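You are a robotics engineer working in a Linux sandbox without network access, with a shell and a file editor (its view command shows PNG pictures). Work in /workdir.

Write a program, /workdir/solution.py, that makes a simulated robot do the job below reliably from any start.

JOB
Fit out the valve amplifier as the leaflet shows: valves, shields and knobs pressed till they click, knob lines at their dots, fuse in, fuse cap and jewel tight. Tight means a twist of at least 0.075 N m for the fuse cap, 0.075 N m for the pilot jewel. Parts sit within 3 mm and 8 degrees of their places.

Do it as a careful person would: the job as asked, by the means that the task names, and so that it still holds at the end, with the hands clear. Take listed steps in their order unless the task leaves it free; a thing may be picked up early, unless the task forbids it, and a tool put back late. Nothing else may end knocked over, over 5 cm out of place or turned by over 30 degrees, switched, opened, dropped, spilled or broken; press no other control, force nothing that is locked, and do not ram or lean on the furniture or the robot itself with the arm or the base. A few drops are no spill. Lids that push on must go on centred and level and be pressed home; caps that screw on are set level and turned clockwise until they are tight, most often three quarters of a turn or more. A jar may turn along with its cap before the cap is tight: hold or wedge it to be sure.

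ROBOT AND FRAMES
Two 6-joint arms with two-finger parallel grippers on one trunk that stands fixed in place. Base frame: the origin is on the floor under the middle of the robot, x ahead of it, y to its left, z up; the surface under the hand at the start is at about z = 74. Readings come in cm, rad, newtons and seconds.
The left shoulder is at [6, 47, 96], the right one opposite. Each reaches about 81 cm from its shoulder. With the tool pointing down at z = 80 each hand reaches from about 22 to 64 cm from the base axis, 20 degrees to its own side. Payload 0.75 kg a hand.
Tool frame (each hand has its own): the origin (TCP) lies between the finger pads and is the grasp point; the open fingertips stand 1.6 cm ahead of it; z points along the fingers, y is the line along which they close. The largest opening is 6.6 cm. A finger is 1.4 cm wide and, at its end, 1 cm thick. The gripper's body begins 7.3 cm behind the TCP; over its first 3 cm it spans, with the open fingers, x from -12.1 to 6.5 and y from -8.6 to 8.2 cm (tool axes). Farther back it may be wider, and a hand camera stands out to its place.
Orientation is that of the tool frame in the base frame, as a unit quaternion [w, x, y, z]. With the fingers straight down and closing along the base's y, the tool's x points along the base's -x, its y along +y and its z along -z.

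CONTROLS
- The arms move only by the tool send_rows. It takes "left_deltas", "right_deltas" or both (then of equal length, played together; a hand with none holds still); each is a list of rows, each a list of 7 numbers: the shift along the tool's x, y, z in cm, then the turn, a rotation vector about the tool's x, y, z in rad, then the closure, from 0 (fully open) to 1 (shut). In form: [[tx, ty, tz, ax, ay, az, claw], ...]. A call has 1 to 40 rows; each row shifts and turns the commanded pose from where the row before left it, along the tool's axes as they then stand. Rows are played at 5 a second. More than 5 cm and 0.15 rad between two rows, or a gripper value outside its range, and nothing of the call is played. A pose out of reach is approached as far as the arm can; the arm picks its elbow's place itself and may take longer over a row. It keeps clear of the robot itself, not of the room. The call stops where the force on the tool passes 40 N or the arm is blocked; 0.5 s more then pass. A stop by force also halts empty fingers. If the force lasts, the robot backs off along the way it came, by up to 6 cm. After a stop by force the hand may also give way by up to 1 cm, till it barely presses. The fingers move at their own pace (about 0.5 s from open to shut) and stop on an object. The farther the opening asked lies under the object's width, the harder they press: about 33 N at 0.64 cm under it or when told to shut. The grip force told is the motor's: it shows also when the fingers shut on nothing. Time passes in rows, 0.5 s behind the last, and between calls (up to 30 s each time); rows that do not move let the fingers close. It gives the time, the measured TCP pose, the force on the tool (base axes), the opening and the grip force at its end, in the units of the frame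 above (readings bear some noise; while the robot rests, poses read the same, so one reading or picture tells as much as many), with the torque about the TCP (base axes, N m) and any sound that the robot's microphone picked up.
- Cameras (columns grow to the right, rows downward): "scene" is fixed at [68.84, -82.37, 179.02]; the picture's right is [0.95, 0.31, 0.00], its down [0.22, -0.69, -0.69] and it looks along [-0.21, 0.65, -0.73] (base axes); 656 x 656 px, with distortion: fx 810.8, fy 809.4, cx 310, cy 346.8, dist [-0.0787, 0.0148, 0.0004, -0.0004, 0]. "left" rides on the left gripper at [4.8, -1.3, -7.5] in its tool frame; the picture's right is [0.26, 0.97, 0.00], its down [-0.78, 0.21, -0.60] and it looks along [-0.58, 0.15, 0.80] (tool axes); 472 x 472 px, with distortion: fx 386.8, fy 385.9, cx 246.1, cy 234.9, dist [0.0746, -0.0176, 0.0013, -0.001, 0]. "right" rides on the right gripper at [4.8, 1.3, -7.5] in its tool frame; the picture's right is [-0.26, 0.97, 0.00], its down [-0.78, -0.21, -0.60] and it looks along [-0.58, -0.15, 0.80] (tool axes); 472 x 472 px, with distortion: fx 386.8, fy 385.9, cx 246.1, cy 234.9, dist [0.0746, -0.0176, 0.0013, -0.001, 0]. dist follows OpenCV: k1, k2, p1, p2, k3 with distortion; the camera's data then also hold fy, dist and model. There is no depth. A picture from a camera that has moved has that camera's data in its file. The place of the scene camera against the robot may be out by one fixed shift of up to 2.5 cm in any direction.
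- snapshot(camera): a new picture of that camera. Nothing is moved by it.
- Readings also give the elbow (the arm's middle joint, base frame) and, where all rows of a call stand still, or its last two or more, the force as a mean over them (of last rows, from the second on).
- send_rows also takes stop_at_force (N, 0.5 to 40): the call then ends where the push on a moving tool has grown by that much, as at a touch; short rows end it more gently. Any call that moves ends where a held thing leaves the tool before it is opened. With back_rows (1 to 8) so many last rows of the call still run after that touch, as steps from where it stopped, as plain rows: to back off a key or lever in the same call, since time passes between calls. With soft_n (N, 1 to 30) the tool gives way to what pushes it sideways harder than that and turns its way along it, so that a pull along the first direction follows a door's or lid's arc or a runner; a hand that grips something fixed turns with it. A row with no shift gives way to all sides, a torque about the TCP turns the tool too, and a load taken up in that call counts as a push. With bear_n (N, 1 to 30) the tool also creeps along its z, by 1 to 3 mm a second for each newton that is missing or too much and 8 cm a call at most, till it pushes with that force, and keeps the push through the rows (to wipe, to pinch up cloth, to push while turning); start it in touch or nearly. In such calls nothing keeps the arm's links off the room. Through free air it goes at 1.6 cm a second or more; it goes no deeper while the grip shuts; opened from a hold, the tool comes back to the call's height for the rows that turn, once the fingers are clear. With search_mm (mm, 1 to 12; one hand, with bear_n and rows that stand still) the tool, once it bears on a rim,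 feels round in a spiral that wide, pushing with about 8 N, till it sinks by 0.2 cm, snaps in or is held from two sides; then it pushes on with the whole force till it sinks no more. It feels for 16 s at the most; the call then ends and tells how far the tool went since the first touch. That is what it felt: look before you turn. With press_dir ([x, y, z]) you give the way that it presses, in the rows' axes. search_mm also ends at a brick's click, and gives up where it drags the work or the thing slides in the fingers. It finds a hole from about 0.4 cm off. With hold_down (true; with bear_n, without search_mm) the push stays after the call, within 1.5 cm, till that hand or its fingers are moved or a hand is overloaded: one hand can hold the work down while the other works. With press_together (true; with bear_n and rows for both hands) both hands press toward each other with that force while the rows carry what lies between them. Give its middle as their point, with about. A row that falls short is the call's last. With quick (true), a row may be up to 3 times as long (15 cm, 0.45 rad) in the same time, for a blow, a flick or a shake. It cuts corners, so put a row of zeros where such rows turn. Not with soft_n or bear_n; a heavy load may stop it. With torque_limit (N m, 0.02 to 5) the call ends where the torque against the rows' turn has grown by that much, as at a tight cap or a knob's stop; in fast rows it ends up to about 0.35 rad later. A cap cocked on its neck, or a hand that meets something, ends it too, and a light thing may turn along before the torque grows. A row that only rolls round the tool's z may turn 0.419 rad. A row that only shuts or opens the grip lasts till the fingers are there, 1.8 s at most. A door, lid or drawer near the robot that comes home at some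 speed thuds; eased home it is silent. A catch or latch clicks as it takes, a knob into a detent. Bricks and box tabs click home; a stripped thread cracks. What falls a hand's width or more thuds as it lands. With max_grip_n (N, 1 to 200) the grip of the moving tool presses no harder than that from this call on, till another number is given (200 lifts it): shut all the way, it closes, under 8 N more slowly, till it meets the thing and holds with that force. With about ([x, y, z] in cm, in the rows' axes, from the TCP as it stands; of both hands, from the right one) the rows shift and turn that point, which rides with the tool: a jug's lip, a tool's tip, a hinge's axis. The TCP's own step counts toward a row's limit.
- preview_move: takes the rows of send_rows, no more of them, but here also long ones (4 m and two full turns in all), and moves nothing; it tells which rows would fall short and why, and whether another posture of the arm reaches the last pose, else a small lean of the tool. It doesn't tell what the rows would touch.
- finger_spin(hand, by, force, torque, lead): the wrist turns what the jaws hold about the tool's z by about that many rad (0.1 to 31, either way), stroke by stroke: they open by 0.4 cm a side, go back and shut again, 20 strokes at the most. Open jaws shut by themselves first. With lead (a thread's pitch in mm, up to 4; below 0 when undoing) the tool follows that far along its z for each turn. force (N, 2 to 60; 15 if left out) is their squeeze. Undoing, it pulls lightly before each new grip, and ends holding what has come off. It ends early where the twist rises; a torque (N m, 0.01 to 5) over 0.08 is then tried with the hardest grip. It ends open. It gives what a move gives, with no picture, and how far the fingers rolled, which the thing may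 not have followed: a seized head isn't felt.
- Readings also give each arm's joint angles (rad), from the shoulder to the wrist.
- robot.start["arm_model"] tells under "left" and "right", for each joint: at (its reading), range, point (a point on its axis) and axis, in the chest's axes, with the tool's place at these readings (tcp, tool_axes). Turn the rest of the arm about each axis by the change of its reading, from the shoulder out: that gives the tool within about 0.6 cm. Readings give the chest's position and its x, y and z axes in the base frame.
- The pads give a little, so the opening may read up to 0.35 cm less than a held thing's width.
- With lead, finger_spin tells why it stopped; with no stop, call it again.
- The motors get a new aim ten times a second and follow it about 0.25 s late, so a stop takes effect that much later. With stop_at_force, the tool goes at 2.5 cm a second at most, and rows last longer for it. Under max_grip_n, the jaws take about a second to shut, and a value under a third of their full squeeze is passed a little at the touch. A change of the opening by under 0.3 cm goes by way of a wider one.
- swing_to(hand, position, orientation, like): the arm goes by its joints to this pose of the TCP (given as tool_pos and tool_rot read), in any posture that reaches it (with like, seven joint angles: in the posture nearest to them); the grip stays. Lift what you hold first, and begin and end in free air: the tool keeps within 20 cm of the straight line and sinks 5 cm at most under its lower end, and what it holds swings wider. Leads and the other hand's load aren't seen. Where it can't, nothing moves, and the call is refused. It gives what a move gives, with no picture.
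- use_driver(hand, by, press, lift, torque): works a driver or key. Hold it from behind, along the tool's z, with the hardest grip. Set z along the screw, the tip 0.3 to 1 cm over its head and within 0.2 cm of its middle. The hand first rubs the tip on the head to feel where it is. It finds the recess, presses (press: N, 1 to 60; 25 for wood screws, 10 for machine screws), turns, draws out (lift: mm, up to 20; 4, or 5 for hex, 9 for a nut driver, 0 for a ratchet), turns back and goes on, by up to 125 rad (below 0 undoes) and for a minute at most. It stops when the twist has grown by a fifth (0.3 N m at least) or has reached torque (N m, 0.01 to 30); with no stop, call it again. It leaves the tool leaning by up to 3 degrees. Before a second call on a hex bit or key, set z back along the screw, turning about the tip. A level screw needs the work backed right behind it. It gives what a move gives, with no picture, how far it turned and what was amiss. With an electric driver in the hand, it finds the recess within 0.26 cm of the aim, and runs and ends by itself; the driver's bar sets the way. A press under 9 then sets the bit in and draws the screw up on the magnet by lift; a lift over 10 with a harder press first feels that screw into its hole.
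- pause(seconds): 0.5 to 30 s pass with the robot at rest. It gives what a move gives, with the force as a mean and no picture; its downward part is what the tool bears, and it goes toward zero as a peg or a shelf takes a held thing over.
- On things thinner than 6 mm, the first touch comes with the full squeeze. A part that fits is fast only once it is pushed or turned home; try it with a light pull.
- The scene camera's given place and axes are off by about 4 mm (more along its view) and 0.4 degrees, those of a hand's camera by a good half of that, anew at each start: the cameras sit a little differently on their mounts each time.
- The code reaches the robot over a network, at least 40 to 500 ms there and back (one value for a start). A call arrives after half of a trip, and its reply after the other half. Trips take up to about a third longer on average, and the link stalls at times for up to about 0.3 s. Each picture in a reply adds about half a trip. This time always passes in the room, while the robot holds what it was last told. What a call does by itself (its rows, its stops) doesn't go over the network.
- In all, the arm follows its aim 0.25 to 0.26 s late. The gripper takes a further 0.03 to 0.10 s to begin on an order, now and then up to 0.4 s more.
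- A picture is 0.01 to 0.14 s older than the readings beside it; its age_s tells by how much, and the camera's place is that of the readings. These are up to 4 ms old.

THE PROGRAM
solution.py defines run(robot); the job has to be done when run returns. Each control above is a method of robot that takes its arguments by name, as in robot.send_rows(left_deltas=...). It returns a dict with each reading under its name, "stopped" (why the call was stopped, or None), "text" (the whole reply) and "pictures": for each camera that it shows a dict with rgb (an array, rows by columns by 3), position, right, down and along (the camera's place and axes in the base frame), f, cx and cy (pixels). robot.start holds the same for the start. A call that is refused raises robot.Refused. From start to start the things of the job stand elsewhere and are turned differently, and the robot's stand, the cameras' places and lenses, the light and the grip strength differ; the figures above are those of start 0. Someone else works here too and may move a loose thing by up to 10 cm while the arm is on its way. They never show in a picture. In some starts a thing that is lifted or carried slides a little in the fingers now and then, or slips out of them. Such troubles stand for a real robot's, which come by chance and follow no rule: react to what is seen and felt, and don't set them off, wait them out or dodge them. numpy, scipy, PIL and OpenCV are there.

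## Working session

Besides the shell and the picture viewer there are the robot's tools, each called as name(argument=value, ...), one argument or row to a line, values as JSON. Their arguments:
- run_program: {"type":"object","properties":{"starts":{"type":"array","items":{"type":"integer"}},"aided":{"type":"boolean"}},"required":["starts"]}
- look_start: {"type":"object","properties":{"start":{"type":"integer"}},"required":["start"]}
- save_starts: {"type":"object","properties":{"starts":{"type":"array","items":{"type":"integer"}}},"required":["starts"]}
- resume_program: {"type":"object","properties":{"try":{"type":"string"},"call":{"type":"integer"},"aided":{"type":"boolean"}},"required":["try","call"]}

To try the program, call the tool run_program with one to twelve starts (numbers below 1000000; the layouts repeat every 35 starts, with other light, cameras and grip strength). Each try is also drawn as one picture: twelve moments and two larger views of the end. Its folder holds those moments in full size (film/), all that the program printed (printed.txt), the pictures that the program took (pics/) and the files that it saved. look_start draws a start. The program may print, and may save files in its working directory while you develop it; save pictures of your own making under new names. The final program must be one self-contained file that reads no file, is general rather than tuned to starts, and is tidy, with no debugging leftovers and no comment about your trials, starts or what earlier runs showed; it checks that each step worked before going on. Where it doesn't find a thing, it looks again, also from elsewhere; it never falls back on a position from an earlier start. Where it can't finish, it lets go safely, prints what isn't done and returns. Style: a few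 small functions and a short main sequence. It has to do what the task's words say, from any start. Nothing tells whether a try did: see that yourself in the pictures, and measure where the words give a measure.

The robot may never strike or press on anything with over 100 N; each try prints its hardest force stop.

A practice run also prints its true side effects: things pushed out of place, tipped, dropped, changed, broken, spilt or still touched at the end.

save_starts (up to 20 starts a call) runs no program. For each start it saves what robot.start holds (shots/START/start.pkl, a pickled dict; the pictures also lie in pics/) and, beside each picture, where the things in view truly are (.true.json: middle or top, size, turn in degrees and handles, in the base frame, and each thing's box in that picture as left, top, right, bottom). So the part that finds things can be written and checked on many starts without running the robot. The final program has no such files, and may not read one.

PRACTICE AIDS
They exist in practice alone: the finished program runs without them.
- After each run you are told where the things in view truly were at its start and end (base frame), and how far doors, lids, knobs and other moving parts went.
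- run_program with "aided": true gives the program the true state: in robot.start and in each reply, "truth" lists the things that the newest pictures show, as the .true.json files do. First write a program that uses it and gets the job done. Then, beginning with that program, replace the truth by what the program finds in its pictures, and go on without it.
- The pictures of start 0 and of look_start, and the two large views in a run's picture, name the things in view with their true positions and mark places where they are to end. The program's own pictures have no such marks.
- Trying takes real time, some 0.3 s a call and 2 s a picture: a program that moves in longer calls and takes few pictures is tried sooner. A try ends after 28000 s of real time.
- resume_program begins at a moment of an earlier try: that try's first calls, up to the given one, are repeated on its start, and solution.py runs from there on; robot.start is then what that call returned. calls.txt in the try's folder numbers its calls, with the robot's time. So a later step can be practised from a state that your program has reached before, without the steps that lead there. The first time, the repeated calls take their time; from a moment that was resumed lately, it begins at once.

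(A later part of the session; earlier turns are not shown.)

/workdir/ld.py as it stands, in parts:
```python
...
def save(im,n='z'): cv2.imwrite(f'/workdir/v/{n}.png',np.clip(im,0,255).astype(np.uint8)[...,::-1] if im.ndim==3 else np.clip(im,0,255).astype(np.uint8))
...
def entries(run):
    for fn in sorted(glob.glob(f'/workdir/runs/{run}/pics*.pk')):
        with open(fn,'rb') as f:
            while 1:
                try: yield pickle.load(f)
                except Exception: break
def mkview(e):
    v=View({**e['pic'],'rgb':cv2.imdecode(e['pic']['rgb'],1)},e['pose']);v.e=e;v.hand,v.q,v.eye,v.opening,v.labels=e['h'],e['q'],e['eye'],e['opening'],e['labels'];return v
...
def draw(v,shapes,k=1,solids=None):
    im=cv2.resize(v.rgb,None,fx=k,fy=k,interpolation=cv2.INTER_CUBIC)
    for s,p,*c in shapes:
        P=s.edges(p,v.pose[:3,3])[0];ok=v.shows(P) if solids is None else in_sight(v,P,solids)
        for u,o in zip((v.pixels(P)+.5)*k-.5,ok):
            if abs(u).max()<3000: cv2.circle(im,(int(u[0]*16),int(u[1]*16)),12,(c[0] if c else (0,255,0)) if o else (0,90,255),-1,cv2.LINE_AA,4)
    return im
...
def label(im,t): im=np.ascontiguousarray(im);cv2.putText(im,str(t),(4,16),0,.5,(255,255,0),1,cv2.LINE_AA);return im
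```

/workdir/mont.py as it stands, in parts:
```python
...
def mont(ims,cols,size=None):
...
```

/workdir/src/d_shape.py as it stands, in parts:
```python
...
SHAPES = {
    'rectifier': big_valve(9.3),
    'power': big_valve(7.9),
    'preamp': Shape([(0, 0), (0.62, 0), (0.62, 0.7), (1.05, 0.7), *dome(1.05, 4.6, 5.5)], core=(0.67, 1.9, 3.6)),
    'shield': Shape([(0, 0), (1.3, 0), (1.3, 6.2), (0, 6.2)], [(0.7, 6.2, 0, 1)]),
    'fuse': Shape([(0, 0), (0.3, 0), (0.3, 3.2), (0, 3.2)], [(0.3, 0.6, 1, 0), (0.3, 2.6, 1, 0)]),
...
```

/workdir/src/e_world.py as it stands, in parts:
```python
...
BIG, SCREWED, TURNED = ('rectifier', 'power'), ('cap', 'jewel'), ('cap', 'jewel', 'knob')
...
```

```bash
cd /workdir && cat src/j_hand.py src/k_seat.py src/m_main.py; cat x_dev.py
```

```text
# ---------------------------------------------------------------- picking up and setting down

def lose(world, part, where):
    world.parts.remove(part)
    world.lost_at = where


def locate(world, arm, part):
    """Look closely at a loose part from several sides and bring its pose up to date; tells how far it was off."""
    before, views = part.pose, []
    for count, enough in ((2, 0.27), (2, 0.2)):
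        for _ in range(count):
            view = look_at(world, part.middle, 19, views, [arm.hand]) or look_at(world, part.middle, 19, views)
            views += filter(None, [view])
        part.pose = before if len(views) > 2 else part.pose
        if views:
            follow_rack(world, views, part.middle)
            score = recapture(world, part, views, 2.0)
            LOG('locate %.2f %.1f' % (score, apart(part.shape, part.pose, before)), miss(world, part))  #DBG
            if score > enough:
                return apart(part.shape, part.pose, before)
    part.pose = before
    world.ghosts.append(part)
    lose(world, part, part.middle)
    raise Trouble(f'the {part.kind} is no longer where it was')


def sight(world, arm, part, tool):
    """Hover before a grasp and trim the part's pose by the hand's own picture; False if that doesn't show it there."""
    travel(world, arm, tool @ shift(z=-BACK), open_width(part))
    views, solids = [arm.look().moved(arm.pose @ arm.rig.eye(arm.hand))], world.solids(part)
    spread = [0.15, 0.15, 0.1, 0, 0, 0.05 * part.lying / part.shape.height ** 0.5]
    pose, score = fit(part.shape, part.pose, views, shift(*part.middle), spread, solids)
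    shifts = grid(*[np.arange(-25, 26) * 0.1] * 2, [0])
    scores = scan(part.shape, [pose], shifts, views, solids)[0]
    lead = scores.max() - scores[norm(shifts, axis=1) < 0.35].max()
    LOG('sight %.2f lead %.2f' % (score, lead), ((pose - part.pose)[:3, 3] * 10).round(), miss(world, part, pose))  #DBG
    if score > 0.15 and lead < 0.08:
        part.pose = pose
    return part.pose is pose


def gripped(tool, pose):
    """The pose, in the tool frame, that a part takes as the fingers shut on it."""
    hold = inv(tool) @ pose
    foot, axis = hold[:3, 3], hold[:3, 2]
    touch = foot + axis * (axis @ (PAD[:3, 3] - foot))
    swing = step(np.r_[0, 0, 0, np.cross(axis, unit(axis * [1, 0, 1]))])
    return shift(*touch * [1, 0, 1]) @ swing @ shift(*-touch) @ hold


def close_in(arm, tool):
    """Bring the open fingers about a part."""
    if arm.reach(tool) > 0.4:
        arm.line(tool @ shift(z=-BACK))
        raise Trouble('the hand did not get to its place')


def pick(world, arm, part, hold, liking=0.0):
    grasp = best_grasp(world, arm, part, part.pose, hold, liking=liking)
    if not sight(world, arm, part, part.pose @ grasp):
        if locate(world, arm, part) > 0.6:
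            raise Trouble(f'the {part.kind} has moved')
        grasp = best_grasp(world, arm, part, part.pose, hold, liking=liking)
        sight(world, arm, part, part.pose @ grasp)
    close_in(arm, part.pose @ grasp)
    start = arm.pose
    arm.grip(max_grip_n=200)
    LOG('grip', arm.opening, 'skew %d'%(np.arcsin((inv(start)@part.pose)[1,2])/DEG), (gap(part.pose @ grasp, start)[:3] * 10).round(), (gap(start, arm.pose)[:3] * 10).round())  #DBG
    arm.part, arm.hold, arm.views = part, gripped(arm.pose, part.pose), []
    if not arm.holding:
        let_go(arm)
        raise Trouble(f'the fingers missed the {part.kind}')
    part.pose = None
    if not arm.line(shift(z=LIFT) @ arm.pose, 0.6):
        raise Trouble(f'the {part.kind} did not come up')
    arm.look()


def let_go(arm):
    """Open the fingers and draw them back from their part."""
    arm.grip(open_width(arm.part, arm.part.seat))
    arm.part = None
    arm.line(arm.pose @ shift(z=-BACK))


def slip(poses, hold):
    """How unlikely it is that a part has slipped and swung in the fingers from one hold to others."""
    x, y, z = np.moveaxis((inv(poses) @ PAD - inv(hold) @ PAD)[..., :3, 3], -1, 0)
    swing = norm((poses - hold)[..., :3, 2], axis=-1)
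    return 0.018 * np.log1p((x * x + y * y) / 0.2 ** 2 + (z / 0.35) ** 2 + (swing / 0.08) ** 2)


def measure_hold(arm):
    """Correct the hold by the last pictures, in which the part stays while all else moves; tells by how much."""
    if not arm.holding:
        raise Trouble(f'the {arm.part.kind} slipped out of the fingers')
    shape, before = arm.part.shape, arm.hold
    views = [view.moved(arm.rig.eye(arm.hand)) for view in arm.views + arm.views[-1:]]
    swung = PAD @ turn('y', np.arange(-1.0, 1.01, min(0.1, 0.3 / shape.height))) @ inv(PAD) @ before
    shifts = grid(np.arange(-16, 17) * 0.1, [0], np.arange(-16, 17) * 0.1)
    poses = shift(*shifts.T) @ swung[:, None]
    x, y, z = np.moveaxis((inv(poses) @ PAD)[..., :3, 3], -1, 0)
    scores = scan(shape, swung, shifts, views) - slip(poses, before)
    scores[(np.hypot(x, y) > 1.2) | (z < -0.5) | (z > shape.height + 0.7)] = -9
    found = [fit(shape, pose, views, PAD, [0.12, 0.1, 0.12, 0, 0.025, 0]) for pose in (before, *best_few(shape, poses, scores, 3))]
    arm.hold, score = max(found, key=lambda f: f[1] - 1.5 * slip(f[0], before) + 0.04 * (f is found[0]))
    LOG('hold %.2f/%.2f' % (score, found[0][1]), (gap(PAD, arm.hold@inv(before)@PAD) * [10, 10, 10, 57, 57, 57])[[0,2,4]].round(), miss(W.world, arm.part, arm.views[-1].pose @ inv(views[0].pose) @ arm.hold, True), 'L%d'%arm.views[-1].labels)  #DBG
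    if arm.part.kind == 'knob':
        line, clear = max((knob_line(view, arm.hold) for view in views), key=lambda found: found[1])
        LOG('line %d %.2f' % (line / DEG, clear))  #DBG
        arm.hold = arm.hold @ turn('z', line * (clear > 0.2))
    return max(apart(shape, arm.hold, before), 3 * norm(gap(before, arm.hold)[3:]))


def hover(world, arm, choose, height):
    """Carry the part above the pose that choose finds for its hold; gives the tool pose that takes it there."""
    for _ in range(4):
        pose = choose()
        top = way_out(world, arm, shift(z=height) @ pose @ inv(arm.hold), arm.opening)[-1]
        travel(world, arm, top)
        arm.look()
        if measure_hold(arm) < 0.6:
            go(world, arm, shift(z=height) @ pose @ inv(arm.hold))
            view = arm.look()
            if measure_hold(arm) < 0.6:
                return arm.pose @ arm.rig.eye(arm.hand) @ inv(view.pose) @ pose @ inv(arm.hold)
    raise Trouble(f'the {arm.part.kind} does not stay still in the fingers')


def lower(arm, tool, rim, gentle, firm):
    """Feel the way down to a pose, pushing gently at a rim that high above it and firmly once past that.

    Gives how far the foot of the held part ends from its place."""
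    for _ in range(3):
        way = arm.miss(shift(z=rim) @ tool)
        if way[2] < -0.12:
            arm.nudge(np.maximum(way, -0.25))
    start, miss, force = arm.pose, -arm.miss(tool), 0.0
    lead, top = arm.lag(arm.q, np.arange(6) == 1), miss[2]
    for _ in range(30):
        height = miss[2]
        q = arm.joints(shift(z=height - top - 0.25) @ start)
        moved = arm.send([q + lead + arm.push(np.maximum(force - 3 * Arm.SUPPLE, 0))])
        miss = -arm.miss(tool)
        LOG('  f', force, (miss * 10).round(1), 'F', np.round(arm.reply[arm.hand + '_contact_force']), arm.heard)  #DBG
        force += 3.0 * (height - miss[2] < 0.1)
        if not moved or arm.clicked or force > np.interp(rim - miss[2], [0.05, 0.3], [gentle, firm]) or (
                norm(miss[:2]) > 0.7 or miss[2] < -0.5):
            break
    arm.send([arm.q + lead])
    return miss


def set_down(world, arm, poses):
    """Put the held part down at the best of these poses, leaning if the hand has no room otherwise."""
    part, leans, chosen = arm.part, np.arange(-30, 31, 7.5) * DEG, []

    def choose():
        holds = PAD @ turn('y', leans) @ inv(PAD) @ arm.hold
        costs = np.array([grasp_costs(world, arm, part, pose, holds) for pose in poses])
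        costs += (3 if part.kind in SQUAT else 40) * abs(leans)[:, None]
        if costs.min() == np.inf:
            raise Trouble(f'the hand finds no room to put down the {part.kind}')
        spot, lean, yaw = np.unravel_index(costs.argmin(), costs.shape)
        chosen.append(poses[spot] @ YAWS[yaw])
        leaning = chosen[-1] @ inv(holds[lean]) @ arm.hold
        level, lowest = (place(T @ inv(arm.hold), load_points(arm))[:, 2].min() for T in (chosen[-1], leaning))
        LOG('down', place(inv(world.rack), chosen[-1][None, :3, 3])[0].round(), 'lean %d' % (leans[lean] / DEG))  #DBG
        return shift(z=level - lowest) @ leaning

    tool = hover(world, arm, choose, LIFT)
    arm.reach(shift(z=0.5) @ tool, 0.2)
    arm.heard = ''
    lower(arm, tool, 0.0, 3, 3)
    part.pose = shift(*(arm.pose @ arm.hold - chosen[-1])[:2, 3]) @ chosen[-1]
    let_go(arm)


def empty_hands(world):
    """Set down what a hand still holds, and note what has fallen out of one."""
    for arm in world.arms.values():
        arm.send([], 2)
        if arm.holding and not arm.part.seat:
            set_down(world, arm, relay_poses(world, arm.part))
        elif arm.part is not None:
            if not arm.part.seat:
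                lose(world, arm.part, arm.pose[:3, 3])
            let_go(arm)


# ---------------------------------------------------------------- fitting the parts

PUSHES = {'rectifier': (9, 21), 'power': (9, 21), 'preamp': (12, 21), 'shield': (3, 15), 'knob': (6, 15)}  # N
COVERED = {'shield': 5.6, 'cap': 2.15}  # how high above its seat a part passes the top of the one that it covers
SPOTS = grid(*[np.arange(-12, 13) * 0.03] * 2, [0])  # where a seat may be, about where it is thought to be
THREAD, TIGHT = 17, 0.17  # full strokes that a thread is long; the torque, in N m, that is beyond the joints' friction


def entry_pose(world, arm, seat):
    """How the held part goes on: a knob with its line toward its dot, a screw ready for its first stroke."""
    grasp = best_grasp(world, arm, arm.part, world.seat(seat), arm.hold, True, off_line(ANGLES) * (seat.kind == 'knob'))
    return world.seat(seat) @ grasp @ arm.hold @ turn('z', STROKE / 2 * (seat.kind in SCREWED))


def stroke(arm, axis, tool, start, end, force=0.0):
    """Turn a tool pose about an upright axis from one angle to another; False if the hand was stopped."""
    angles = np.linspace(start, end, 2 + int(abs(end - start) / 0.1))[1:]
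    return arm.follow(arm.joints(axis @ turn('z', angles) @ inv(axis) @ tool) + arm.push(force), 1.5, not force)


def thread_caught(arm, axis):
    """Give a cap its first stroke and try it with a light pull."""
    start = arm.pose
    stroke(arm, axis, start, 0.0, -STROKE, 3.0)
    aim, height = arm.aim, arm.pose[2, 3]
    arm.send([arm.joints(shift(z=0.4) @ arm.pose) + arm.lag(arm.q, -1.0 * (np.arange(6) == 1)) - arm.push(3.0)], 2)
    caught = arm.pose[2, 3] - height < 0.25 and arm.holding
    LOG('pull %.2f' % (arm.pose[2, 3] - height))  #DBG
    if caught:
        return arm.send([aim]) or True
    stroke(arm, axis, shift(z=0.4) @ start, -STROKE, 0.0)
    return False


def gone_in(world, arm, seat, depth):
    """Whether the held part, which has sunk so far under the rim, is in its seat."""
    if seat.kind in SCREWED:
        return depth > 0.2 and thread_caught(arm, world.seat(seat))
    return depth > 1.2 if seat.kind == 'fuse' else arm.clicked


def peck(world, arm, seat, tool):
    """Set the part on its seat's rim, each time at the likeliest spot left, till it goes in or meets something else."""
    rim, clicks = seat.rim - seat.foot, arm.clicks
    odds, drift, height, landings = np.exp(-(norm(SPOTS, axis=1) / 0.19) ** 2), np.zeros(3), rim, []
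    for k in range(18):
        spot = SPOTS[(np.exp(-(norm(SPOTS - SPOTS[:, None], axis=-1) / 0.09) ** 2) @ odds).argmax()] - drift
        aim, top = shift(*spot) @ tool, max(rim, height) if k else COVERED.get(seat.kind, rim)
        if k:
            arm.line(shift(z=top + 0.5 - height) @ arm.pose, 0.6)
        arm.reach(shift(z=top + 0.3) @ aim, 0.06, 0.6)
        if top > rim + 2:
            arm.reach(shift(z=rim + 0.3) @ aim, 0.06, 0.6)
        x, y, height = lower(arm, aim, rim, *PUSHES.get(seat.kind, (3, 3)))
        LOG('peck', k, '%.0f,%.0f,%.0f' % (10 * (spot[0] + x), 10 * (spot[1] + y), 10 * height), arm.heard)  #DBG
        if gone_in(world, arm, seat, max([rim] + [h for h in landings if h < rim + 0.6]) - height):
            return True
        if not arm.holding or arm.clicks < clicks or np.hypot(x, y) > 0.6 or not (
                -0.45 < height - rim < (1.6 if seat.kind == 'cap' else 0.6)):
            break
        odds *= 1 - 0.85 * np.exp(-(norm(SPOTS - spot - [x, y, 0], axis=1) / 0.08) ** 2)
        drift, landings = 0.7 * drift + 0.3 * np.clip([x, y, 0], -0.2, 0.2), landings + [height]
    arm.line(shift(z=COVERED.get(seat.kind, rim) + 1.0 - height) @ arm.pose, 0.6)
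    return False


def insert(world, arm, seat):
    """Bring the held part over its seat and push it in, with a new look at its hold whenever it won't go."""
    part, clicks, arm.heard = arm.part, arm.clicks, ''
    for _ in range(3):
        tool = hover(world, arm, lambda: entry_pose(world, arm, seat), COVERED.get(seat.kind, seat.rim - seat.foot) + 1.3)
        if peck(world, arm, seat, tool):
            part.pose, part.seat = world.seat(seat), seat
            return let_go(arm)
        if arm.clicks < clicks:
            break
        arm.views = []
    raise Trouble(f'the {part.kind} did not go in')


def take_hold(world, part):
    """Bring the open hand that suits best about a seated part; gives that arm, the part's pose and the tool's."""
    holds = all_holds(part.kind)
    holds = holds[holds[:, 2, 2] < -0.35]
    costs = np.array([grasp_costs(world, arm, part, part.pose, holds, True, True) for arm in world.arms.values()])
    costs = costs + maximum_filter1d(costs, 3, mode='wrap').clip(max=50)
    if costs.min() == np.inf:
        raise Trouble(f'the hand finds no room at the seated {part.kind}')
    hand, hold, yaw = np.unravel_index(costs.argmin(), costs.shape)
    arm, tool = list(world.arms.values())[hand], part.pose @ YAWS[yaw] @ inv(holds[hold])
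    travel(world, arm, tool @ shift(z=-BACK), open_width(part, True))
    view = arm.look()
    drift = arm.pose @ arm.rig.eye(arm.hand) @ inv(view.pose)
    LOG('take', arm.hand, '%d y%d' % (np.arccos(-tool[2, 2]) / DEG, yaw * 15), view.labels, (arm.miss(drift @ arm.pose) * 10).round())  #DBG
    close_in(arm, drift @ tool)
    arm.part, arm.hold, arm.heard = part, holds[hold], 'snap'
    return arm, drift @ part.pose, drift @ tool


def seize(arm, squeeze=200):
    """Shut the fingers on a seated part."""
    arm.grip(max_grip_n=squeeze)
    if not arm.holding:
        raise Trouble(f'the fingers missed the {arm.part.kind}')


def twist(arm, axis, tool, angle, squeeze=200):
    """Grip a seated part and turn it by one stroke; gives the torque that it held against that."""
    arm.refresh()
    now = inv(axis) @ arm.pose @ inv(tool) @ axis
< truncated lines 304-310 >
... tool)  #DBG
    if arm.part.kind == 'knob' and not arm.clicked:
        press_again(arm, axis @ turn('z', angle / 2) @ inv(axis) @ tool)
    arm.grip(open_width(arm.part))
    W.tw.append('%d:%d%s/%.0f/%.0f' % (norm(gap(before, p1)[3:]) / DEG, 100*(torque - arm.reply[arm.hand + '_wrist_torque'][2]), '' if o1>1.5 else 'X', off*10, -m1[2]*10))  #DBG
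    return torque - arm.reply[arm.hand + '_wrist_torque'][2]


def press_again(arm, tool):
    """Seat a knob that has popped off its catch."""
    for lift in (0.0, 0.3, 0.5):
        arm.reach(shift(z=lift) @ tool)
        lower(arm, tool, 1.0, 15, 15)
        LOG('again', lift, arm.heard)  #DBG
        if arm.clicked:
            return
    arm.line(shift(z=LIFT) @ tool, 0.6)
    arm.part.seat = arm.part.pose = None
    raise Trouble('the knob came off')


def tighten(world, part):
    """Screw a cap down in long strokes, then in short ones till it holds against the fingers."""
    arm, axis, tool = take_hold(world, part)
    torques, tight = [0.0, 0.0], False
    while not tight and part.strokes < THREAD + 14:
        torques.append(twist(arm, axis, tool, -STROKE if part.strokes < THREAD else -STROKE / 2))
        part.strokes += 1
        tight = part.strokes > THREAD + 1 and np.median(torques[-3:]) > TIGHT
    LOG('twists', *W.tw); W.tw = []  #DBG
    let_go(arm)
    if not tight and np.median(torques[-5:]) < TIGHT / 2:
        part.strokes = THREAD - 6
        raise Trouble(f'the {part.kind} does not come tight')


def check_fuse(world, part):
    """Make sure that the end of the fuse stands out of its holder."""
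    views = []
    for _ in range(2):
        views += filter(None, [look_at(world, part.middle + UP, 17, views)])
    score = fit(part.shape, part.pose, views, part.pose, [0.06, 0.06, 0.08, 0, 0, 0], world.solids(part))[1]
    LOG('fuse seen %.2f' % score, [v.labels for v in views])  #DBG


def line_error(world, part):
    """How far the line of a seated knob points past its dot; a knob that isn't there counts as lost."""
    views = []
    for _ in range(3):
        views += filter(None, [look_at(world, part.middle, 18, views)])
        for view in views[-1:]:
            part.pose = world.seat(part.seat)
            pose, score = fit(part.shape, part.pose, [view], part.pose, [0.1, 0.1, 0.05, 0, 0, 0])
            line, clear = knob_line(view, pose)
            LOG('dot %.0f %.2f %.2f' % (line / DEG, clear, score), view.labels, true_yaw(part))  #DBG
            if clear > 0.25:
                return line
    lose(world, part, part.middle)
    raise Trouble('the knob is not on its shaft')


def point_at_dot(world, part):
    for _ in range(5):
        line = line_error(world, part)
        if abs(line) < 5 * DEG:
            return
        arm, axis, tool = take_hold(world, part)
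        count = 1 + int(abs(line) / (35 * DEG))
        for _ in range(count):
            twist(arm, axis, tool, -line / count, 12)
        LOG('twists', *W.tw, arm.heard); W.tw = []  #DBG
        let_go(arm)
    raise Trouble('the knob does not point at its dot')


def unlatched(world):
    """How many of the parts that should click have been heard to pop out and not to snap in again."""
    return (sum(part.seat is not None and part.kind in PUSHES for part in world.parts)
            - sum(arm.clicks for arm in world.arms.values()))


def press_home(world, point):
    """Press the seated parts nearest to a point, one by one, till the one that had popped out snaps in."""
    tops = {(part.seat.x, part.seat.y): part for seat in SEATS for part in [world.seated(seat)] if part and part.kind in PUSHES}
    for part in sorted(tops.values(), key=lambda part: norm((part.middle - point)[:2]))[:3]:
        if unlatched(world) > 0:
            arm, _, tool = take_hold(world, part)
            arm.heard, part.done = '', part.kind != 'knob'
            seize(arm)
            lower(arm, tool, 9.0, *PUSHES[part.kind])
            LOG('home', part.kind, arm.heard)  #DBG
            let_go(arm)


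# ---------------------------------------------------------------- the job

def explore(world):
    """Calibrate both hands on the chassis, then find the rack, the leaflet and the loose parts."""
    views = find_chassis(world)[-1:] + calibrate(world, 'right', 5) + calibrate(world, 'left', 4)
    for x, y in ((-26, 14), (-30, 0), (-20, 20), (-26, -8)):
        views += filter(None, [look_at(world, (world.rig.chassis() @ shift(x, y, -4))[:3, 3], 30)])
    find_furniture(world, views)
    spots = bench(world, 0.33)
    survey(world, spots[spots[:, 2] < PLATE], 29, views)
    LOG('found',dict(missing(world)),[(p.kind[:3],round(float(p.score),2)) for p in world.parts[-4:]]);save_state(world,'s')  #DBG


def check_chassis(world):
    """Find the chassis anew, since work on it may have shifted it."""
    rig, before = world.rig, world.rig.chassis()
    rig.spread[24:, 24:] += np.diag([0.6, 0.6, 0.04]) ** 2
    view = look_at(world, (before @ shift(-2, -4))[:3, 3], 25, (), ['right'], True)
    if not (view and view.labels):
        find_chassis(world)
    LOG('chassis', (gap(before, rig.chassis()) * [10, 10, 10, 57, 57, 57])[[0, 1, 5]].round(1))  #DBG
    for part in world.parts:
        if part.seat:
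            part.pose = world.seat(part.seat)


def search(world):
    """Look for missing parts, first about the place where one was last seen and then everywhere."""
    spots = bench(world, 0.33)
    if world.lost_at is not None:
        survey(world, spots[norm((spots - world.lost_at)[:, :2], axis=1) < 13], 24)
    survey(world, spots, 22)
    world.lost_at = None
    if missing(world):
        world.ghosts = []
    LOG('searched', dict(missing(world)), [(p.kind, round(p.score, 2), miss(world, p)) for p in world.parts[-2:]])  #DBG


def choose_part(world, seat):
    """The loose part that is easiest to get into a seat, with whatever stood in its way moved aside."""
    if not world.loose(seat.kind):
        raise Trouble(f'no loose {seat.kind} was found')
    part = min(world.loose(seat.kind), key=lambda part: pick_costs(world, part).min())
    for _ in range(3):
        other = blocker(world, part)
        move = other and plan_aside(world, other, part.middle)
        LOG('aside', other.kind, bool(move)) if other else 0  #DBG
        if not move:
            break
        if locate(world, move[0], other) < 1.0:
            pick(world, move[0], other, move[1])
            set_down(world, move[0], [move[2]])
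    return part


def fetch(world, seat):
    """Get a part of the right kind into a seat, by way of other places and the other hand if need be."""
    part = choose_part(world, seat)
    for _ in range(7):
        cost, arm, hold, stop = plan(world, part, seat)
        if locate(world, arm or world.arms['right'], part) > 0.8:
            continue
        if cost == np.inf:
            break
        upright_knob = stop is None and part.kind == 'knob' and part.pose[2, 2] > 0.5
        pick(world, arm, part, *knob_hold(world, arm, part, seat) if upright_knob else [hold])
        if stop is None:
            return insert(world, arm, seat)
        set_down(world, arm, [stop])
    raise Trouble(f'no way was found to take the {part.kind} to its seat')


def open_seats(world):
    return [seat for seat in SEATS if not (world.seated(seat) and world.seated(seat).done)]


def work_on(world, seat):
    """Fill a seat, see to it that no part has popped out by that, and turn the part if it needs turning."""
    if not world.seated(seat):
        if missing(world) and (world.lost_at is not None or not world.loose(seat.kind)):
            search(world)
        press_home(world, world.seat(seat)[:3, 3])
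        if seat.kind == 'fuse': check_fuse(world, Part('fuse', world.seat(seat)))  #DBG
        fetch(world, seat)
    part = world.seated(seat)
    if seat.kind == 'fuse':
        check_fuse(world, part)
    if seat.kind in SCREWED:
        tighten(world, part)
        check_chassis(world)
    if seat.kind == 'knob':
        point_at_dot(world, part)
    part.done = True
    press_home(world, part.middle)
    LOG('unlatched', unlatched(world)) if unlatched(world) else 0  #DBG
    world.arms['right'].clicks += unlatched(world)


def fit_out(world):
    """Fill the open seats in the leaflet's order, starting afresh on one after a mishap."""
    mishaps, upset = Counter(), False
    while open_seats(world):
        seat = open_seats(world)[0]
        try:
            if world.leaflet is None:
                explore(world)
            elif upset:
                empty_hands(world)
                check_chassis(world)
            LOG('=====', SEATS.index(seat), seat.kind) if not upset else 0  #DBG
            work_on(world, seat)
            upset = False
            save_state(world, 's%d' % SEATS.index(seat))  #DBG
        except Trouble as trouble:
            mishaps[seat], upset = mishaps[seat] + 1, True
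            LOG('twists', *W.tw) if W.tw else 0; W.tw = []; LOG('TROUBLE', trouble)  #DBG
            if W.n > 1700 or mishaps[seat] > 4: raise  #DBG
            if mishaps[seat] > 9:
                raise
            print(f'{trouble}; trying again')


def withdraw(world):
    """Put down whatever is still held and take both hands clear."""
    with suppress(Trouble):
        empty_hands(world)
    for arm in world.arms.values():
        with suppress(Trouble):
            go(world, arm, home_pose(arm.hand))


def run(robot):
    world = World(robot)
    W.world = world  #DBG
    try:
        fit_out(world)
        for part in world.parts:  # work on one knob may have turned its neighbour
            part.done = part.kind != 'knob'
        fit_out(world)
    except (Trouble, robot.Refused) as trouble:
        print(f'giving up: {trouble}')
    withdraw(world)
    for seat in open_seats(world):
        print(f'not done: the {seat.kind} at x {seat.x}, y {seat.y} on the chassis')


import pickle,time,os,sys
np.set_printoptions(linewidth=220,suppress=True,precision=2)
_f=None
def LOG(*a):
    global _f
    _f=_f or open('log.txt','w');print('[%d %.0fs]'%(W.n,time.process_time()),*a,file=_f,flush=True)
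class W:
    tw=[];n=0;T={};pics=0;last=None;world=None
    def __init__(s,r): s.r=r;s.start=r.start;s.Refused=r.Refused;s.note(r.start);pickle.dump(r.start,open('start.pkl','wb'))
    def note(s,r):
        if r.get('truth'): W.last=r['truth']
        for t in r.get('truth',[]): W.T[(t['name'],tuple(t['centre']))]=t
    def __getattr__(s,k):
        f=getattr(s.r,k)
        def g(**kw):
            r=f(**kw);W.n+=1;s.note(r)
            if r.get('stopped') and 'torque grew' not in r['stopped']: LOG('STOP',r['stopped'][:200])
            for l in r.get('text','').split('\n'):
                if 'out of reach' in l: LOG('SHORT',sys._getframe(2).f_code.co_name,sys._getframe(3).f_code.co_name,l[l.find('(row'):][:110])
            if r.get('heard'): LOG('HEARD',r['heard'])
            return r
        return g
def note_picture(a,picture,view,tag=''):
    w=W.world
    with open('pics%d.pk'%(W.pics//80),'ab') as f: pickle.dump(dict(tag=tag,h=a.hand,pic={**picture,'rgb':cv2.imencode('.png',picture['rgb'])[1]},pose=view.pose,q=view.q,x=a.rig.x.copy(),eye=view.eye,opening=a.opening,truth=W.last,n=W.n,labels=view.labels,
        held=a.part and (a.part.kind,a.hold),parts=[(p.kind,p.pose,p.seat and tuple(p.seat)) for p in w.parts],rack=w.rack,table=w.table,leaflet=w.leaflet),f)
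    LOG('pic',W.pics,a.hand,view.pose[:3,3].round(0),a.q.round(1),view.labels,getattr(view,'shot',np.zeros(0)).round(1));W.pics+=1
def truth(name,near=None):
    c=[t for t in W.T.values() if name in t['name']]
    return min(c,key=lambda t:norm(np.array(t['centre'][:2])-near[:2])) if near is not None else c
def now(name,near):
    c=[t for t in W.last or [] if name in t['name']]
    return min(c,key=lambda t:norm(np.array(t['centre'])-near)) if c else None
def dump(): pickle.dump(list(W.T.values()),open('truth.pkl','wb'))
NAME={'rectifier':'rectifier','power':'power valve','preamp':'preamp','shield':'shield','fuse':'glass fuse','cap':'fuse cap','jewel':'jewel','knob':'knob'}
def to_true(world):
    ch=truth('chassis')
    return shift(*ch[0]['centre'])@turn('z',ch[0]['yaw']*DEG)@inv(world.rig.chassis()) if ch else np.eye(4)
def miss(world,part,pose=None,local=False):
    pose=to_true(world)@(part.pose if pose is None else pose);m=(pose@shift(z=part.shape.height/2))[:3,3];t=now(NAME[part.kind],m)
    if not t or norm(m-t['centre'])>2: return None
    e=(m-t['centre'])*10
    return 'e%.0f,%.0f,%.0f'%tuple(pose[:3,:3].T@e if local else e)+' t%.0f/%s'%(np.arccos(pose[2,2].clip(-1,1))/DEG,t.get('tilt'))
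def save_state(world,name):
    pickle.dump(dict(x=world.rig.x,spread=world.rig.spread,mount=world.rig.mount,rack=world.rack,table=world.table,leaflet=world.leaflet,parts=[(p.kind,p.pose,p.seat and tuple(p.seat)) for p in world.parts],T=W.T,
        arms={h:(a.sag,a.aim,a.claw) for h,a in world.arms.items()}),open(name+'x'*os.path.exists(name+'.ck')+'.ck','wb'));LOG('CHECKPOINT',name)
def load_state(world,f):
    d=pickle.load(open(f,'rb'));r=world.rig;r.x,r.spread,r.mount,world.rack,world.leaflet=d['x'],d['spread'],d['mount'],d['rack'],d['leaflet'];W.T.update(d['T']);world.table=d.get('table',world.rack)
    for k,p,s,*t in d['parts']: world.parts.append(Part(k,p));world.parts[-1].seat=Seat(*s) if s else None;world.parts[-1].score=0;world.parts[-1].done=bool(s)
    for h,a in world.arms.items(): 
        sag,_,a.claw=d['arms'][h]
        if sag.ndim==1: a.sag=sag
def trace():
    import traceback;LOG('EXC'," ".join(l for l in traceback.format_exc().split("\n")[-9:] if "^^" not in l and "~~" not in l)[-420:])
def resumed(robot,run,name):
    robot=W(robot);here=robot.start;robot.start=pickle.load(open(f'/workdir/runs/{run}/start.pkl','rb'));pickle.dump(robot.start,open('start.pkl','wb'));tc=Arm.take_charge;Arm.take_charge=lambda s:0;W.world=world=World(robot);Arm.take_charge=tc
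    for a in world.arms.values(): a.note(here);a.heard='';a.take_charge()
    load_state(world,f'/workdir/runs/{run}/{name}.ck');world.arms['right'].clicks+=unlatched(world);return world
def true_yaw(part):
    t,ch=now('knob',part.middle),now('chassis',part.middle)
    return 'true %d'%((t['yaw']-ch['yaw']+180)%360-180) if t and ch and norm(t['centre']-part.middle)<2 else ''
SV=[]
_send=Arm.send
def send(self,aims,rest=1,**o):
    import sys
    q0,a0=self.q,self.aim;r=_send(self,aims,rest,**o);f=sys._getframe(1)
    SV.append(dict(n=W.n,h=self.hand,q0=q0,a0=a0,aims=np.array(aims),q=self.q,ok=r,rest=rest,by=[f.f_code.co_name,f.f_back.f_code.co_name,f.f_back.f_back.f_code.co_name],part=self.part and self.part.kind,F=self.reply[self.hand+'_contact_force'],T=self.reply[self.hand+'_wrist_torque'],goal=f.f_locals.get('q'),t=self.reply['time'],J=self.reply.get(self.hand+'_joint angles'),P=self.reply[self.hand+'_tool_pos'],R=self.reply[self.hand+'_tool_rot']))
    return r
Arm.send=send
def dump(): pickle.dump(list(W.T.values()),open('truth.pkl','wb'));pickle.dump(SV,open('sv.pkl','wb'))
```

```bash
cd /workdir && grep -n -A22 "^def twist" src/k_seat.py; cat ld.py; cat ed.py; cat t68.py
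```

```text
109:def twist(arm, axis, tool, angle, squeeze=200):
110-    """Grip a seated part and turn it by one stroke; gives the torque that it held against that."""
111-    arm.refresh()
112-    now = inv(axis) @ arm.pose @ inv(tool) @ axis
113-    stroke(arm, axis, tool, np.arctan2(now[1, 0], now[0, 0]), -angle / 2)
114-    off = arm.settle(axis @ turn('z', -angle / 2) @ inv(axis) @ tool)
115-    seize(arm, squeeze)
116-    before=arm.pose  #DBG
117-    stroke(arm, axis, tool, -angle / 2, angle / 2, 3.0)
118-    torque = arm.reply[arm.hand + '_wrist_torque'][2]
119-    p1,o1,m1=arm.pose,arm.opening,arm.miss(axis @ turn('z', angle / 2) @ inv(axis) @ tool)  #DBG
120-    if arm.part.kind == 'knob' and not arm.clicked:
121-        press_again(arm, axis @ turn('z', angle / 2) @ inv(axis) @ tool)
122-    arm.grip(open_width(arm.part))
123-    W.tw.append('%d:%d%s/%.0f/%.0f' % (norm(gap(before, p1)[3:]) / DEG, 100*(torque - arm.reply[arm.hand + '_wrist_torque'][2]), '' if o1>1.5 else 'X', off*10, -m1[2]*10))  #DBG
124-    return torque - arm.reply[arm.hand + '_wrist_torque'][2]
125-
126-
127-def press_again(arm, tool):
128-    """Seat a knob that has popped off its catch."""
129-    for lift in (0.0, 0.3, 0.5):
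130-        arm.reach(shift(z=lift) @ tool)
131-        lower(arm, tool, 1.0, 15, 15)
import glob,pickle,sys,time,os
for f in sorted(glob.glob('/workdir/src/[a-y]_*.py')): exec(compile(open(f).read(),f,'exec'))
np.set_printoptions(linewidth=200,suppress=True,precision=2)
from mont import mont
Arm.take_charge=lambda s:setattr(s,'aim',s.q)
def LOG(*a): print(*a,end=" ")
def save(im,n='z'): cv2.imwrite(f'/workdir/v/{n}.png',np.clip(im,0,255).astype(np.uint8)[...,::-1] if im.ndim==3 else np.clip(im,0,255).astype(np.uint8))
KIND={'rectifier valve':'rectifier','power valve':'power','preamp valve':'preamp','valve shield':'shield','glass fuse':'fuse','fuse cap':'cap','pilot jewel':'jewel','pointer knob':'knob'}
def entries(run):
    for fn in sorted(glob.glob(f'/workdir/runs/{run}/pics*.pk')):
        with open(fn,'rb') as f:
            while 1:
                try: yield pickle.load(f)
                except Exception: break
def mkview(e):
    v=View({**e['pic'],'rgb':cv2.imdecode(e['pic']['rgb'],1)},e['pose']);v.e=e;v.hand,v.q,v.eye,v.opening,v.labels=e['h'],e['q'],e['eye'],e['opening'],e['labels'];return v
class Stub:
    def __init__(s,run): s.start=pickle.load(open(f'/workdir/runs/{run}/start.pkl','rb'))
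def world_at(run,e):
    w=World(Stub(run));w.rig.x=e['x'].copy();w.rack,w.leaflet=e['rack'],e['leaflet'];w.table=e.get('table',w.rack)
    for k,p,s in e['parts']: w.parts.append(Part(k,p));w.parts[-1].seat=s
    return w
def draw(v,shapes,k=1,solids=None):
    im=cv2.resize(v.rgb,None,fx=k,fy=k,interpolation=cv2.INTER_CUBIC)
    for s,p,*c in shapes:
        P=s.edges(p,v.pose[:3,3])[0];ok=v.shows(P) if solids is None else in_sight(v,P,solids)
        for u,o in zip((v.pixels(P)+.5)*k-.5,ok):
            if abs(u).max()<3000: cv2.circle(im,(int(u[0]*16),int(u[1]*16)),12,(c[0] if c else (0,255,0)) if o else (0,90,255),-1,cv2.LINE_AA,4)
    return im
def crop(v,c,half,out=280,shapes=(),img=None):
    uv=v.pixels(np.array([c]))[0];r=half*v.lens[0,0]/norm(v.pose[:3,3]-c);k=out/2/r
    im=cv2.warpAffine(np.float32(v.rgb if img is None else img),np.array([[k,0,out/2-k*uv[0]],[0,k,out/2-k*uv[1]]]),(out,out),flags=cv2.INTER_CUBIC)
    im=np.clip(im*(240/max(30,np.percentile(im,99.5))),0,255).astype(np.uint8)
    if im.ndim==2: im=np.dstack([im]*3)
    for s,p,*col in shapes:
        P=s.edges(p,v.pose[:3,3])[0]
        for u,o in zip((v.pixels(P)-uv)*k+out/2,v.shows(P)):
            if abs(u).max()<3000: cv2.circle(im,(int(u[0]*16),int(u[1]*16)),14,(col[0] if col else (0,255,0)) if o else (0,90,255),-1,cv2.LINE_AA,4)
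    return im
def label(im,t): im=np.ascontiguousarray(im);cv2.putText(im,str(t),(4,16),0,.5,(255,255,0),1,cv2.LINE_AA);return im
import re
def sub(f,old,new,n=1):
    f='/workdir/src/'+f+'.py';s=open(f).read();assert s.count(old)>=1,(f,old);assert n==0 or s.count(old)==n,(f,old,s.count(old));open(f,'w').write(s.replace(old,new))
def redef(f,name,new):
    """replace a top-level function (or a method if name starts with a dot)"""
    f='/workdir/src/'+f+'.py';s=open(f).read();ind='    ' if name[0]=='.' else '';name=name.lstrip('.')
    m=re.search(r'^%sdef %s\(.*?(?=\n\n+%s[^ \n]|\n\n+[^ \n]|\n*\Z)'%(ind,name,ind),s,re.S|re.M);assert m,(f,name)
    open(f,'w').write(s[:m.start()]+new.strip('\n')+s[m.end():])
from ld import *
def ck(run,name):
    d=pickle.load(open(f'runs/{run}/{name}.ck','rb'));w=World(Stub(run));w.rig.x=d['x'];w.rack,w.leaflet=d['rack'],d['leaflet'];w.table=w.rack
    for k,p,s in d['parts']: w.parts.append(Part(k,p));w.parts[-1].seat=s and Seat(*s)
    return w
if __name__=='__main__':
  for run in ['036_start1','036_start14','036_start20','036_start28','036_start29','036_start33','036_start11','036_start24']:
    w=ck(run,'s9')
    for seat in SEATS[10:12]:
        kind=seat.kind;part=Part(kind,w.seat(seat));holds=all_holds(kind);arm=w.arms['right']
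        c=grasp_costs(w,arm,part,part.pose,holds,True,True);T=part.pose@YAWS@inv(holds)[:,None];q=arm.joints(T)
        q4=minimum_filter1d(q[...,4],5,mode='wrap');out=[]
        for h in range(48):
            if c[h].min()<np.inf:
                j=c[h].argmin();cc=np.where(q4[h]>.45,c[h],np.inf);out.append('%d:%.1f/y%d/q%.2f/%.1f'%(SLANTS[h]/DEG,c[h,j],j*15,q4[h,j],cc.min()))
        print(run,kind,*out)
```

```bash
cd /workdir && for s in 53 35; do python lg.py 050_start$s 'TROUBLE|FAILED|EXC'; done
```

```text
## 050_start53 169 calls 67 s
0 rectifier@56 | 6.5 l8/7.6>r30/6.3 | locate 0.17 0.2 | locate 0.18 0.2 | TROUBLE the rectifier GONE | searched {} 'power', (0.4), 'e1,3,-2 t0/0' | 6.4 l0/5.2>r30/6.3 | locate 0.16 0.3 | locate 0.17 0.1 | TROUBLE the rectifier GONE | searched {} 'power', (0.35), 'e1,3,-2 t0/0' | 6.8 l22/7.6>r30/6.3 | locate 0.17 0.3 e4,0,10 t0/0 | locate 0.13 0.1 e3,2,10 t0/0 | TROUBLE the rectifier GONE | searched {} 'power', (0.27), | 6.4 l0/4.2>r30/6.3 | locate 0.13 0.1 | locate 0.16 0.2 | TROUBLE the rectifier GONE | searched {} 'power', (0.39), 'e1,3,0 t0/0' | 6.5 l8/7.6>r30/6.3 | locate 0.12 0.1 | locate 0.15 0.1 | TROUBLE the rectifier GONE | END 17
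## 050_start35 1285 calls 190 s
0 rectifier@52 | 5.5 l-45/6.3 | locate 0.12 0.3 | locate 0.09 0.4 | TROUBLE the rectifier GONE | searched {} 'power', (0.28), 'e4,1,2 t0/0' | 5.6 l-45/6.3 | locate 0.15 0.2 e2,0,11 t0/0 | locate 0.07 0.2 e2,-1,12 t0/0 | TROUBLE the rectifier GONE | searched {} 'rectifier', (0.34), 'e3,0,2 t0/0' | 5.8 l-45/7.6 | locate 0.33 0.1 e1,0,2 t0/0 | S.27 lead 0.00 [0 1 -2] e2,0,1 t0/0 | H.29/0.29 [1 -1 1] e0,0,2 t1/0 L8 | H.28/0.28 [0 0 0] e-1,0,2 t1/1 L5 | p0 -1,3,2 snap
16 knob@1127 | 4.4 r8/1.1 | locate 0.20 2.1 | locate 0.14 2.0 | TROUBLE the knob GONE | searched {} 'knob', (0.34), | locate 0.35 1.8 | locate 0.16 2.7 | locate 0.46 1.1 | locate 0.54 1.8 | locate 0.35 0.4 | TROUBLE no way was found to take the knob to its seat | locate 0.40 2.0 | locate 0.00 0.0 | locate 0.63 1.8 | locate 0.56 0.1 | TROUBLE no way was found to take the knob to its seat | locate 0.46 1.7 | locate 0.43 0.0 | TROUBLE no way was found to take the knob to its seat | locate 0.30 1.2 | locate 0.30 0.1 | TROUBLE no way was found to take the knob to its seat | END 1
```

```bash
cd /workdir && grep -E "leads|found|locate|^\S+ \S+ pic|searched" runs/050_start53/log.txt | cut -c1-150 | head -60; cat > t80.py <<'E'
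from ld import *
run=sys.argv[1];ids=[int(a) for a in sys.argv[3:]];kind=sys.argv[2];ims=[]
for i,e in enumerate(entries(run)):
    if i in ids:
        v=mkview(e);P=[(SHAPES[k],p,(0,255,0) if k==kind else (255,0,255)) for k,p,s in e['parts'] if p is not None and (k==kind or k in BIG and kind in BIG)]
        ims.append(label(draw(v,P),i))
save(mont(ims,3))
E
cat mont.py
```

```text
[5 1s] pic 0 right [ 41. -15. 109.] [0.6 0.4 1.2 0.1 1.3 0.8] 0 []
[7 1s] pic 1 right [ 42. -18. 104.] [0.6 0.5 1.2 0.  1.4 0.5] 14 [-0.1 -0.1 -0.1 -0.  -0.1 -0.2]
[9 1s] pic 2 right [ 62. -36. 100.] [ 0.3  0.7  1.   0.1  1.2 -2. ] 16 [-0.1 -0.1 -0.1 -0.   0.   0.1]
[11 1s] pic 3 right [57. -8. 97.] [ 0.7  0.9  0.7 -0.4  1.4  2.9] 12 [-0.1 -0.2  0.2  0.3  0.2 -0.6]
[13 2s] pic 4 right [ 64. -23.  99.] [0.3 0.9 0.8 0.3 1.3 1.9] 13 [ 0.3  0.1  0.  -0.1 -0.   0.4]
[15 2s] pic 5 right [ 37. -27.  95.] [ 0.3  0.2  2.1  1.   0.5 -0.5] 10 [-0.4  0.1  0.2  0.4 -0.5  0. ]
[18 2s] pic 6 left [ 43. -11. 102.] [0.9 0.8 0.8 0.1 0.6 2.3] 12 [ 0.  -0.2 -0.  -0.3 -0.2 -0.2]
[21 3s] pic 7 left [56. -1. 98.] [ 0.8  0.9  0.8  0.3  0.5 -2.6] 16 [ 0.2  0.4 -0.4  0.5  0.2 -0.4]
[23 3s] pic 8 left [39. -7. 94.] [0.9 1.  0.5 0.1 0.9 0.5] 17 [-0.5  0.2 -1.2 -0.9 -0.3 -1. ]
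[25 3s] pic 9 left [47. -2. 97.] [ 1.   0.9  0.8 -0.5  0.7 -1.5] 17 [-1.   1.   2.  -1.6 -3.  -1.1]
[27 3s] pic 10 left [ 40.  11. 102.] [ 0.9  0.8  0.8 -0.4  1.6 -0.5] 0 []
[29 3s] pic 11 left [ 27.   5. 102.] [ 1.2  0.7  0.9 -0.3  1.7 -0.3] 0 []
[31 3s] pic 12 left [46. 20. 98.] [ 0.6  0.5  1.3  0.   1.  -0.4] 0 []
[33 3s] pic 13 left [ 31.  10. 102.] [ 1.   0.5  1.3  0.   1.3 -0.5] 0 []
[35 4s] pic 14 left [ 41.  23. 100.] [ 0.6  0.6  1.2 -0.2  1.5  0.1] 0 []
[37 4s] pic 15 left [ 22.  12. 100.] [ 1.1  0.5  1.4 -0.1  1.7  0.2] 0 []
[39 4s] pic 16 left [ 36.  43. 100.] [ 0.2  0.   2.   0.1  1.  -0.8] 0 []
[41 4s] pic 17 left [ 34.  34. 100.] [ 0.5  0.1  2.   0.2  1.1 -1.3] 0 []
[45 4s] pic 18 left [ 67.  17. 100.] [0.3 0.9 0.8 0.9 0.8 2.2] 0 []
[48 5s] pic 19 left [ 63.  28. 103.] [ 0.4  0.7  0.9 -0.2  1.1 -2. ] 0 []
[51 5s] pic 20 right [ 24. -19. 100.] [ 0.9  0.2  1.8  0.1  1.1 -0.2] 0 []
[54 5s] pic 21 left [ 49.  23. 100.] [0.3 0.5 1.3 0.2 1.5 1.6] 0 []
[56 5s] pic 22 left [ 64.  22. 103.] [ 0.4  0.7  0.9 -0.   1.1  2.4] 0 []
[56 30s] leads [-0.22 -0.17 -0.18]
[56 30s] found {} [('kno', 0.24), ('kno', 0.24), ('shi', 0.22), ('jew', 0.22)]
[58 34s] pic 23 left [48. 11. 95.] [0.6 0.8 0.9 0.1 1.3 1. ] 0 []
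[61 34s] pic 24 left [56. 25. 96.] [ 0.5  0.8  1.   0.1  1.2 -1.6] 0 []
[61 34s] locate 0.17 0.2 None
[63 35s] pic 25 left [62. 15. 97.] [0.5 0.9 0.8 0.3 1.2 2.7] 0 []
[65 35s] pic 26 left [56. 10. 97.] [0.6 0.8 0.9 0.1 1.1 2.3] 0 []
[65 35s] locate 0.18 0.2 None
[70 35s] pic 27 right [ 46. -26. 101.] [ 0.4  0.5  1.2  0.1  1.3 -0.2] 13 [ 0.   0.2 -0.2  0.3  0.   0.1]
[73 36s] pic 28 left [48. 25. 96.] [ 0.4  0.6  1.2  0.2  1.2 -0.3] 0 []
[75 36s] pic 29 left [61. 16. 99.] [0.3 0.8 0.8 0.7 1.2 2.1] 0 []
[77 36s] pic 30 left [47. 10. 97.] [0.6 0.7 1.  0.3 1.1 0.7] 0 []
[79 36s] pic 31 left [34. 15. 94.] [ 0.8  0.4  1.7 -0.1  0.8  0.7] 0 []
[81 36s] pic 32 left [53. 35. 96.] [ 0.3  0.5  1.4  0.2  1.1 -1.8] 0 []
[81 37s] leads [-0.2  -0.2  -0.21]
[81 37s] searched {} [('jewel', np.float64(0.22), None), ('power', np.float64(0.4), 'e1,3,-2 t0/0')]
[83 43s] pic 33 left [47. 28. 96.] [ 0.4  0.6  1.3  0.2  1.2 -0.8] 0 []
[85 43s] pic 34 left [47. 11. 96.] [0.6 0.7 1.1 0.1 1.2 1.5] 0 []
[85 43s] locate 0.16 0.3 None
[87 43s] pic 35 left [58. 19. 97.] [0.4 0.7 1.2 0.5 1.1 2.2] 0 []
[89 43s] pic 36 left [37. 19. 95.] [ 0.6  0.3  1.7 -0.   0.8  0.5] 0 []
[89 44s] locate 0.17 0.1 None
[94 44s] pic 37 right [ 46. -25. 101.] [ 0.4  0.5  1.2  0.1  1.3 -0.2] 13 [-0.  -0.   0.   0.5 -0.   0.1]
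[97 44s] pic 38 left [39. 28. 96.] [ 0.5  0.3  1.7  0.2  1.  -0.3] 0 []
[99 44s] pic 39 left [49. 12. 96.] [0.6 0.7 1.1 0.1 1.2 1.5] 0 []
[101 44s] pic 40 left [40.  5. 98.] [0.8 0.7 1.  0.1 1.2 1.1] 0 []
[103 44s] pic 41 left [59. 31. 96.] [ 0.3  0.7  1.   0.1  1.4 -2.5] 0 []
[106 44s] pic 42 right [52. -1. 97.] [ 0.8  0.8  1.  -0.1  0.6 -2.4] 0 []
[106 45s] leads [-0.13 -0.23 -0.18]
[106 45s] searched {} [('power', np.float64(0.4), 'e2,3,-2 t0/0'), ('power', np.float64(0.35), 'e1,3,-2 t0/0')]
[109 48s] pic 43 left [55. 20. 96.] [ 0.6  0.9  0.8 -0.   1.2 -1.2] 0 []
[111 48s] pic 44 left [57.  6. 98.] [ 0.8  0.9  0.8 -0.5  1.1 -2.8] 0 []
[111 49s] locate 0.17 0.3 e4,0,10 t0/0
[113 49s] pic 45 left [63. 16. 98.] [ 0.5  0.9  0.8  0.1  1.1 -2.7] 0 []
[115 49s] pic 46 left [51. 11. 96.] [0.5 0.7 1.  0.4 0.9 0.9] 0 []
[115 49s] locate 0.13 0.1 e3,2,10 t0/0
[120 50s] pic 47 right [ 46. -25. 101.] [ 0.4  0.5  1.2  0.1  1.3 -0.2] 13 [ 0.   0.1 -0.1  0.3  0.1  0.1]
import sys,cv2,numpy as np
def mont(ims,cols,size=None):
    if size: ims=[cv2.resize(i,size,interpolation=cv2.INTER_AREA if i.shape[1]>size[0] else cv2.INTER_CUBIC) for i in ims]
    h=max(i.shape[0] for i in ims);w=max(i.shape[1] for i in ims)
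    rows=(len(ims)+cols-1)//cols
    o=np.zeros((rows*h,cols*w,3),np.uint8)
    for k,i in enumerate(ims):
        r,c=divmod(k,cols);o[r*h:r*h+i.shape[0],c*w:c*w+i.shape[1]]=i
    return o
```

```bash
cd /workdir && python t80.py 050_start53 rectifier 23 24 25 26 43 44
```

```text
(no output)
```

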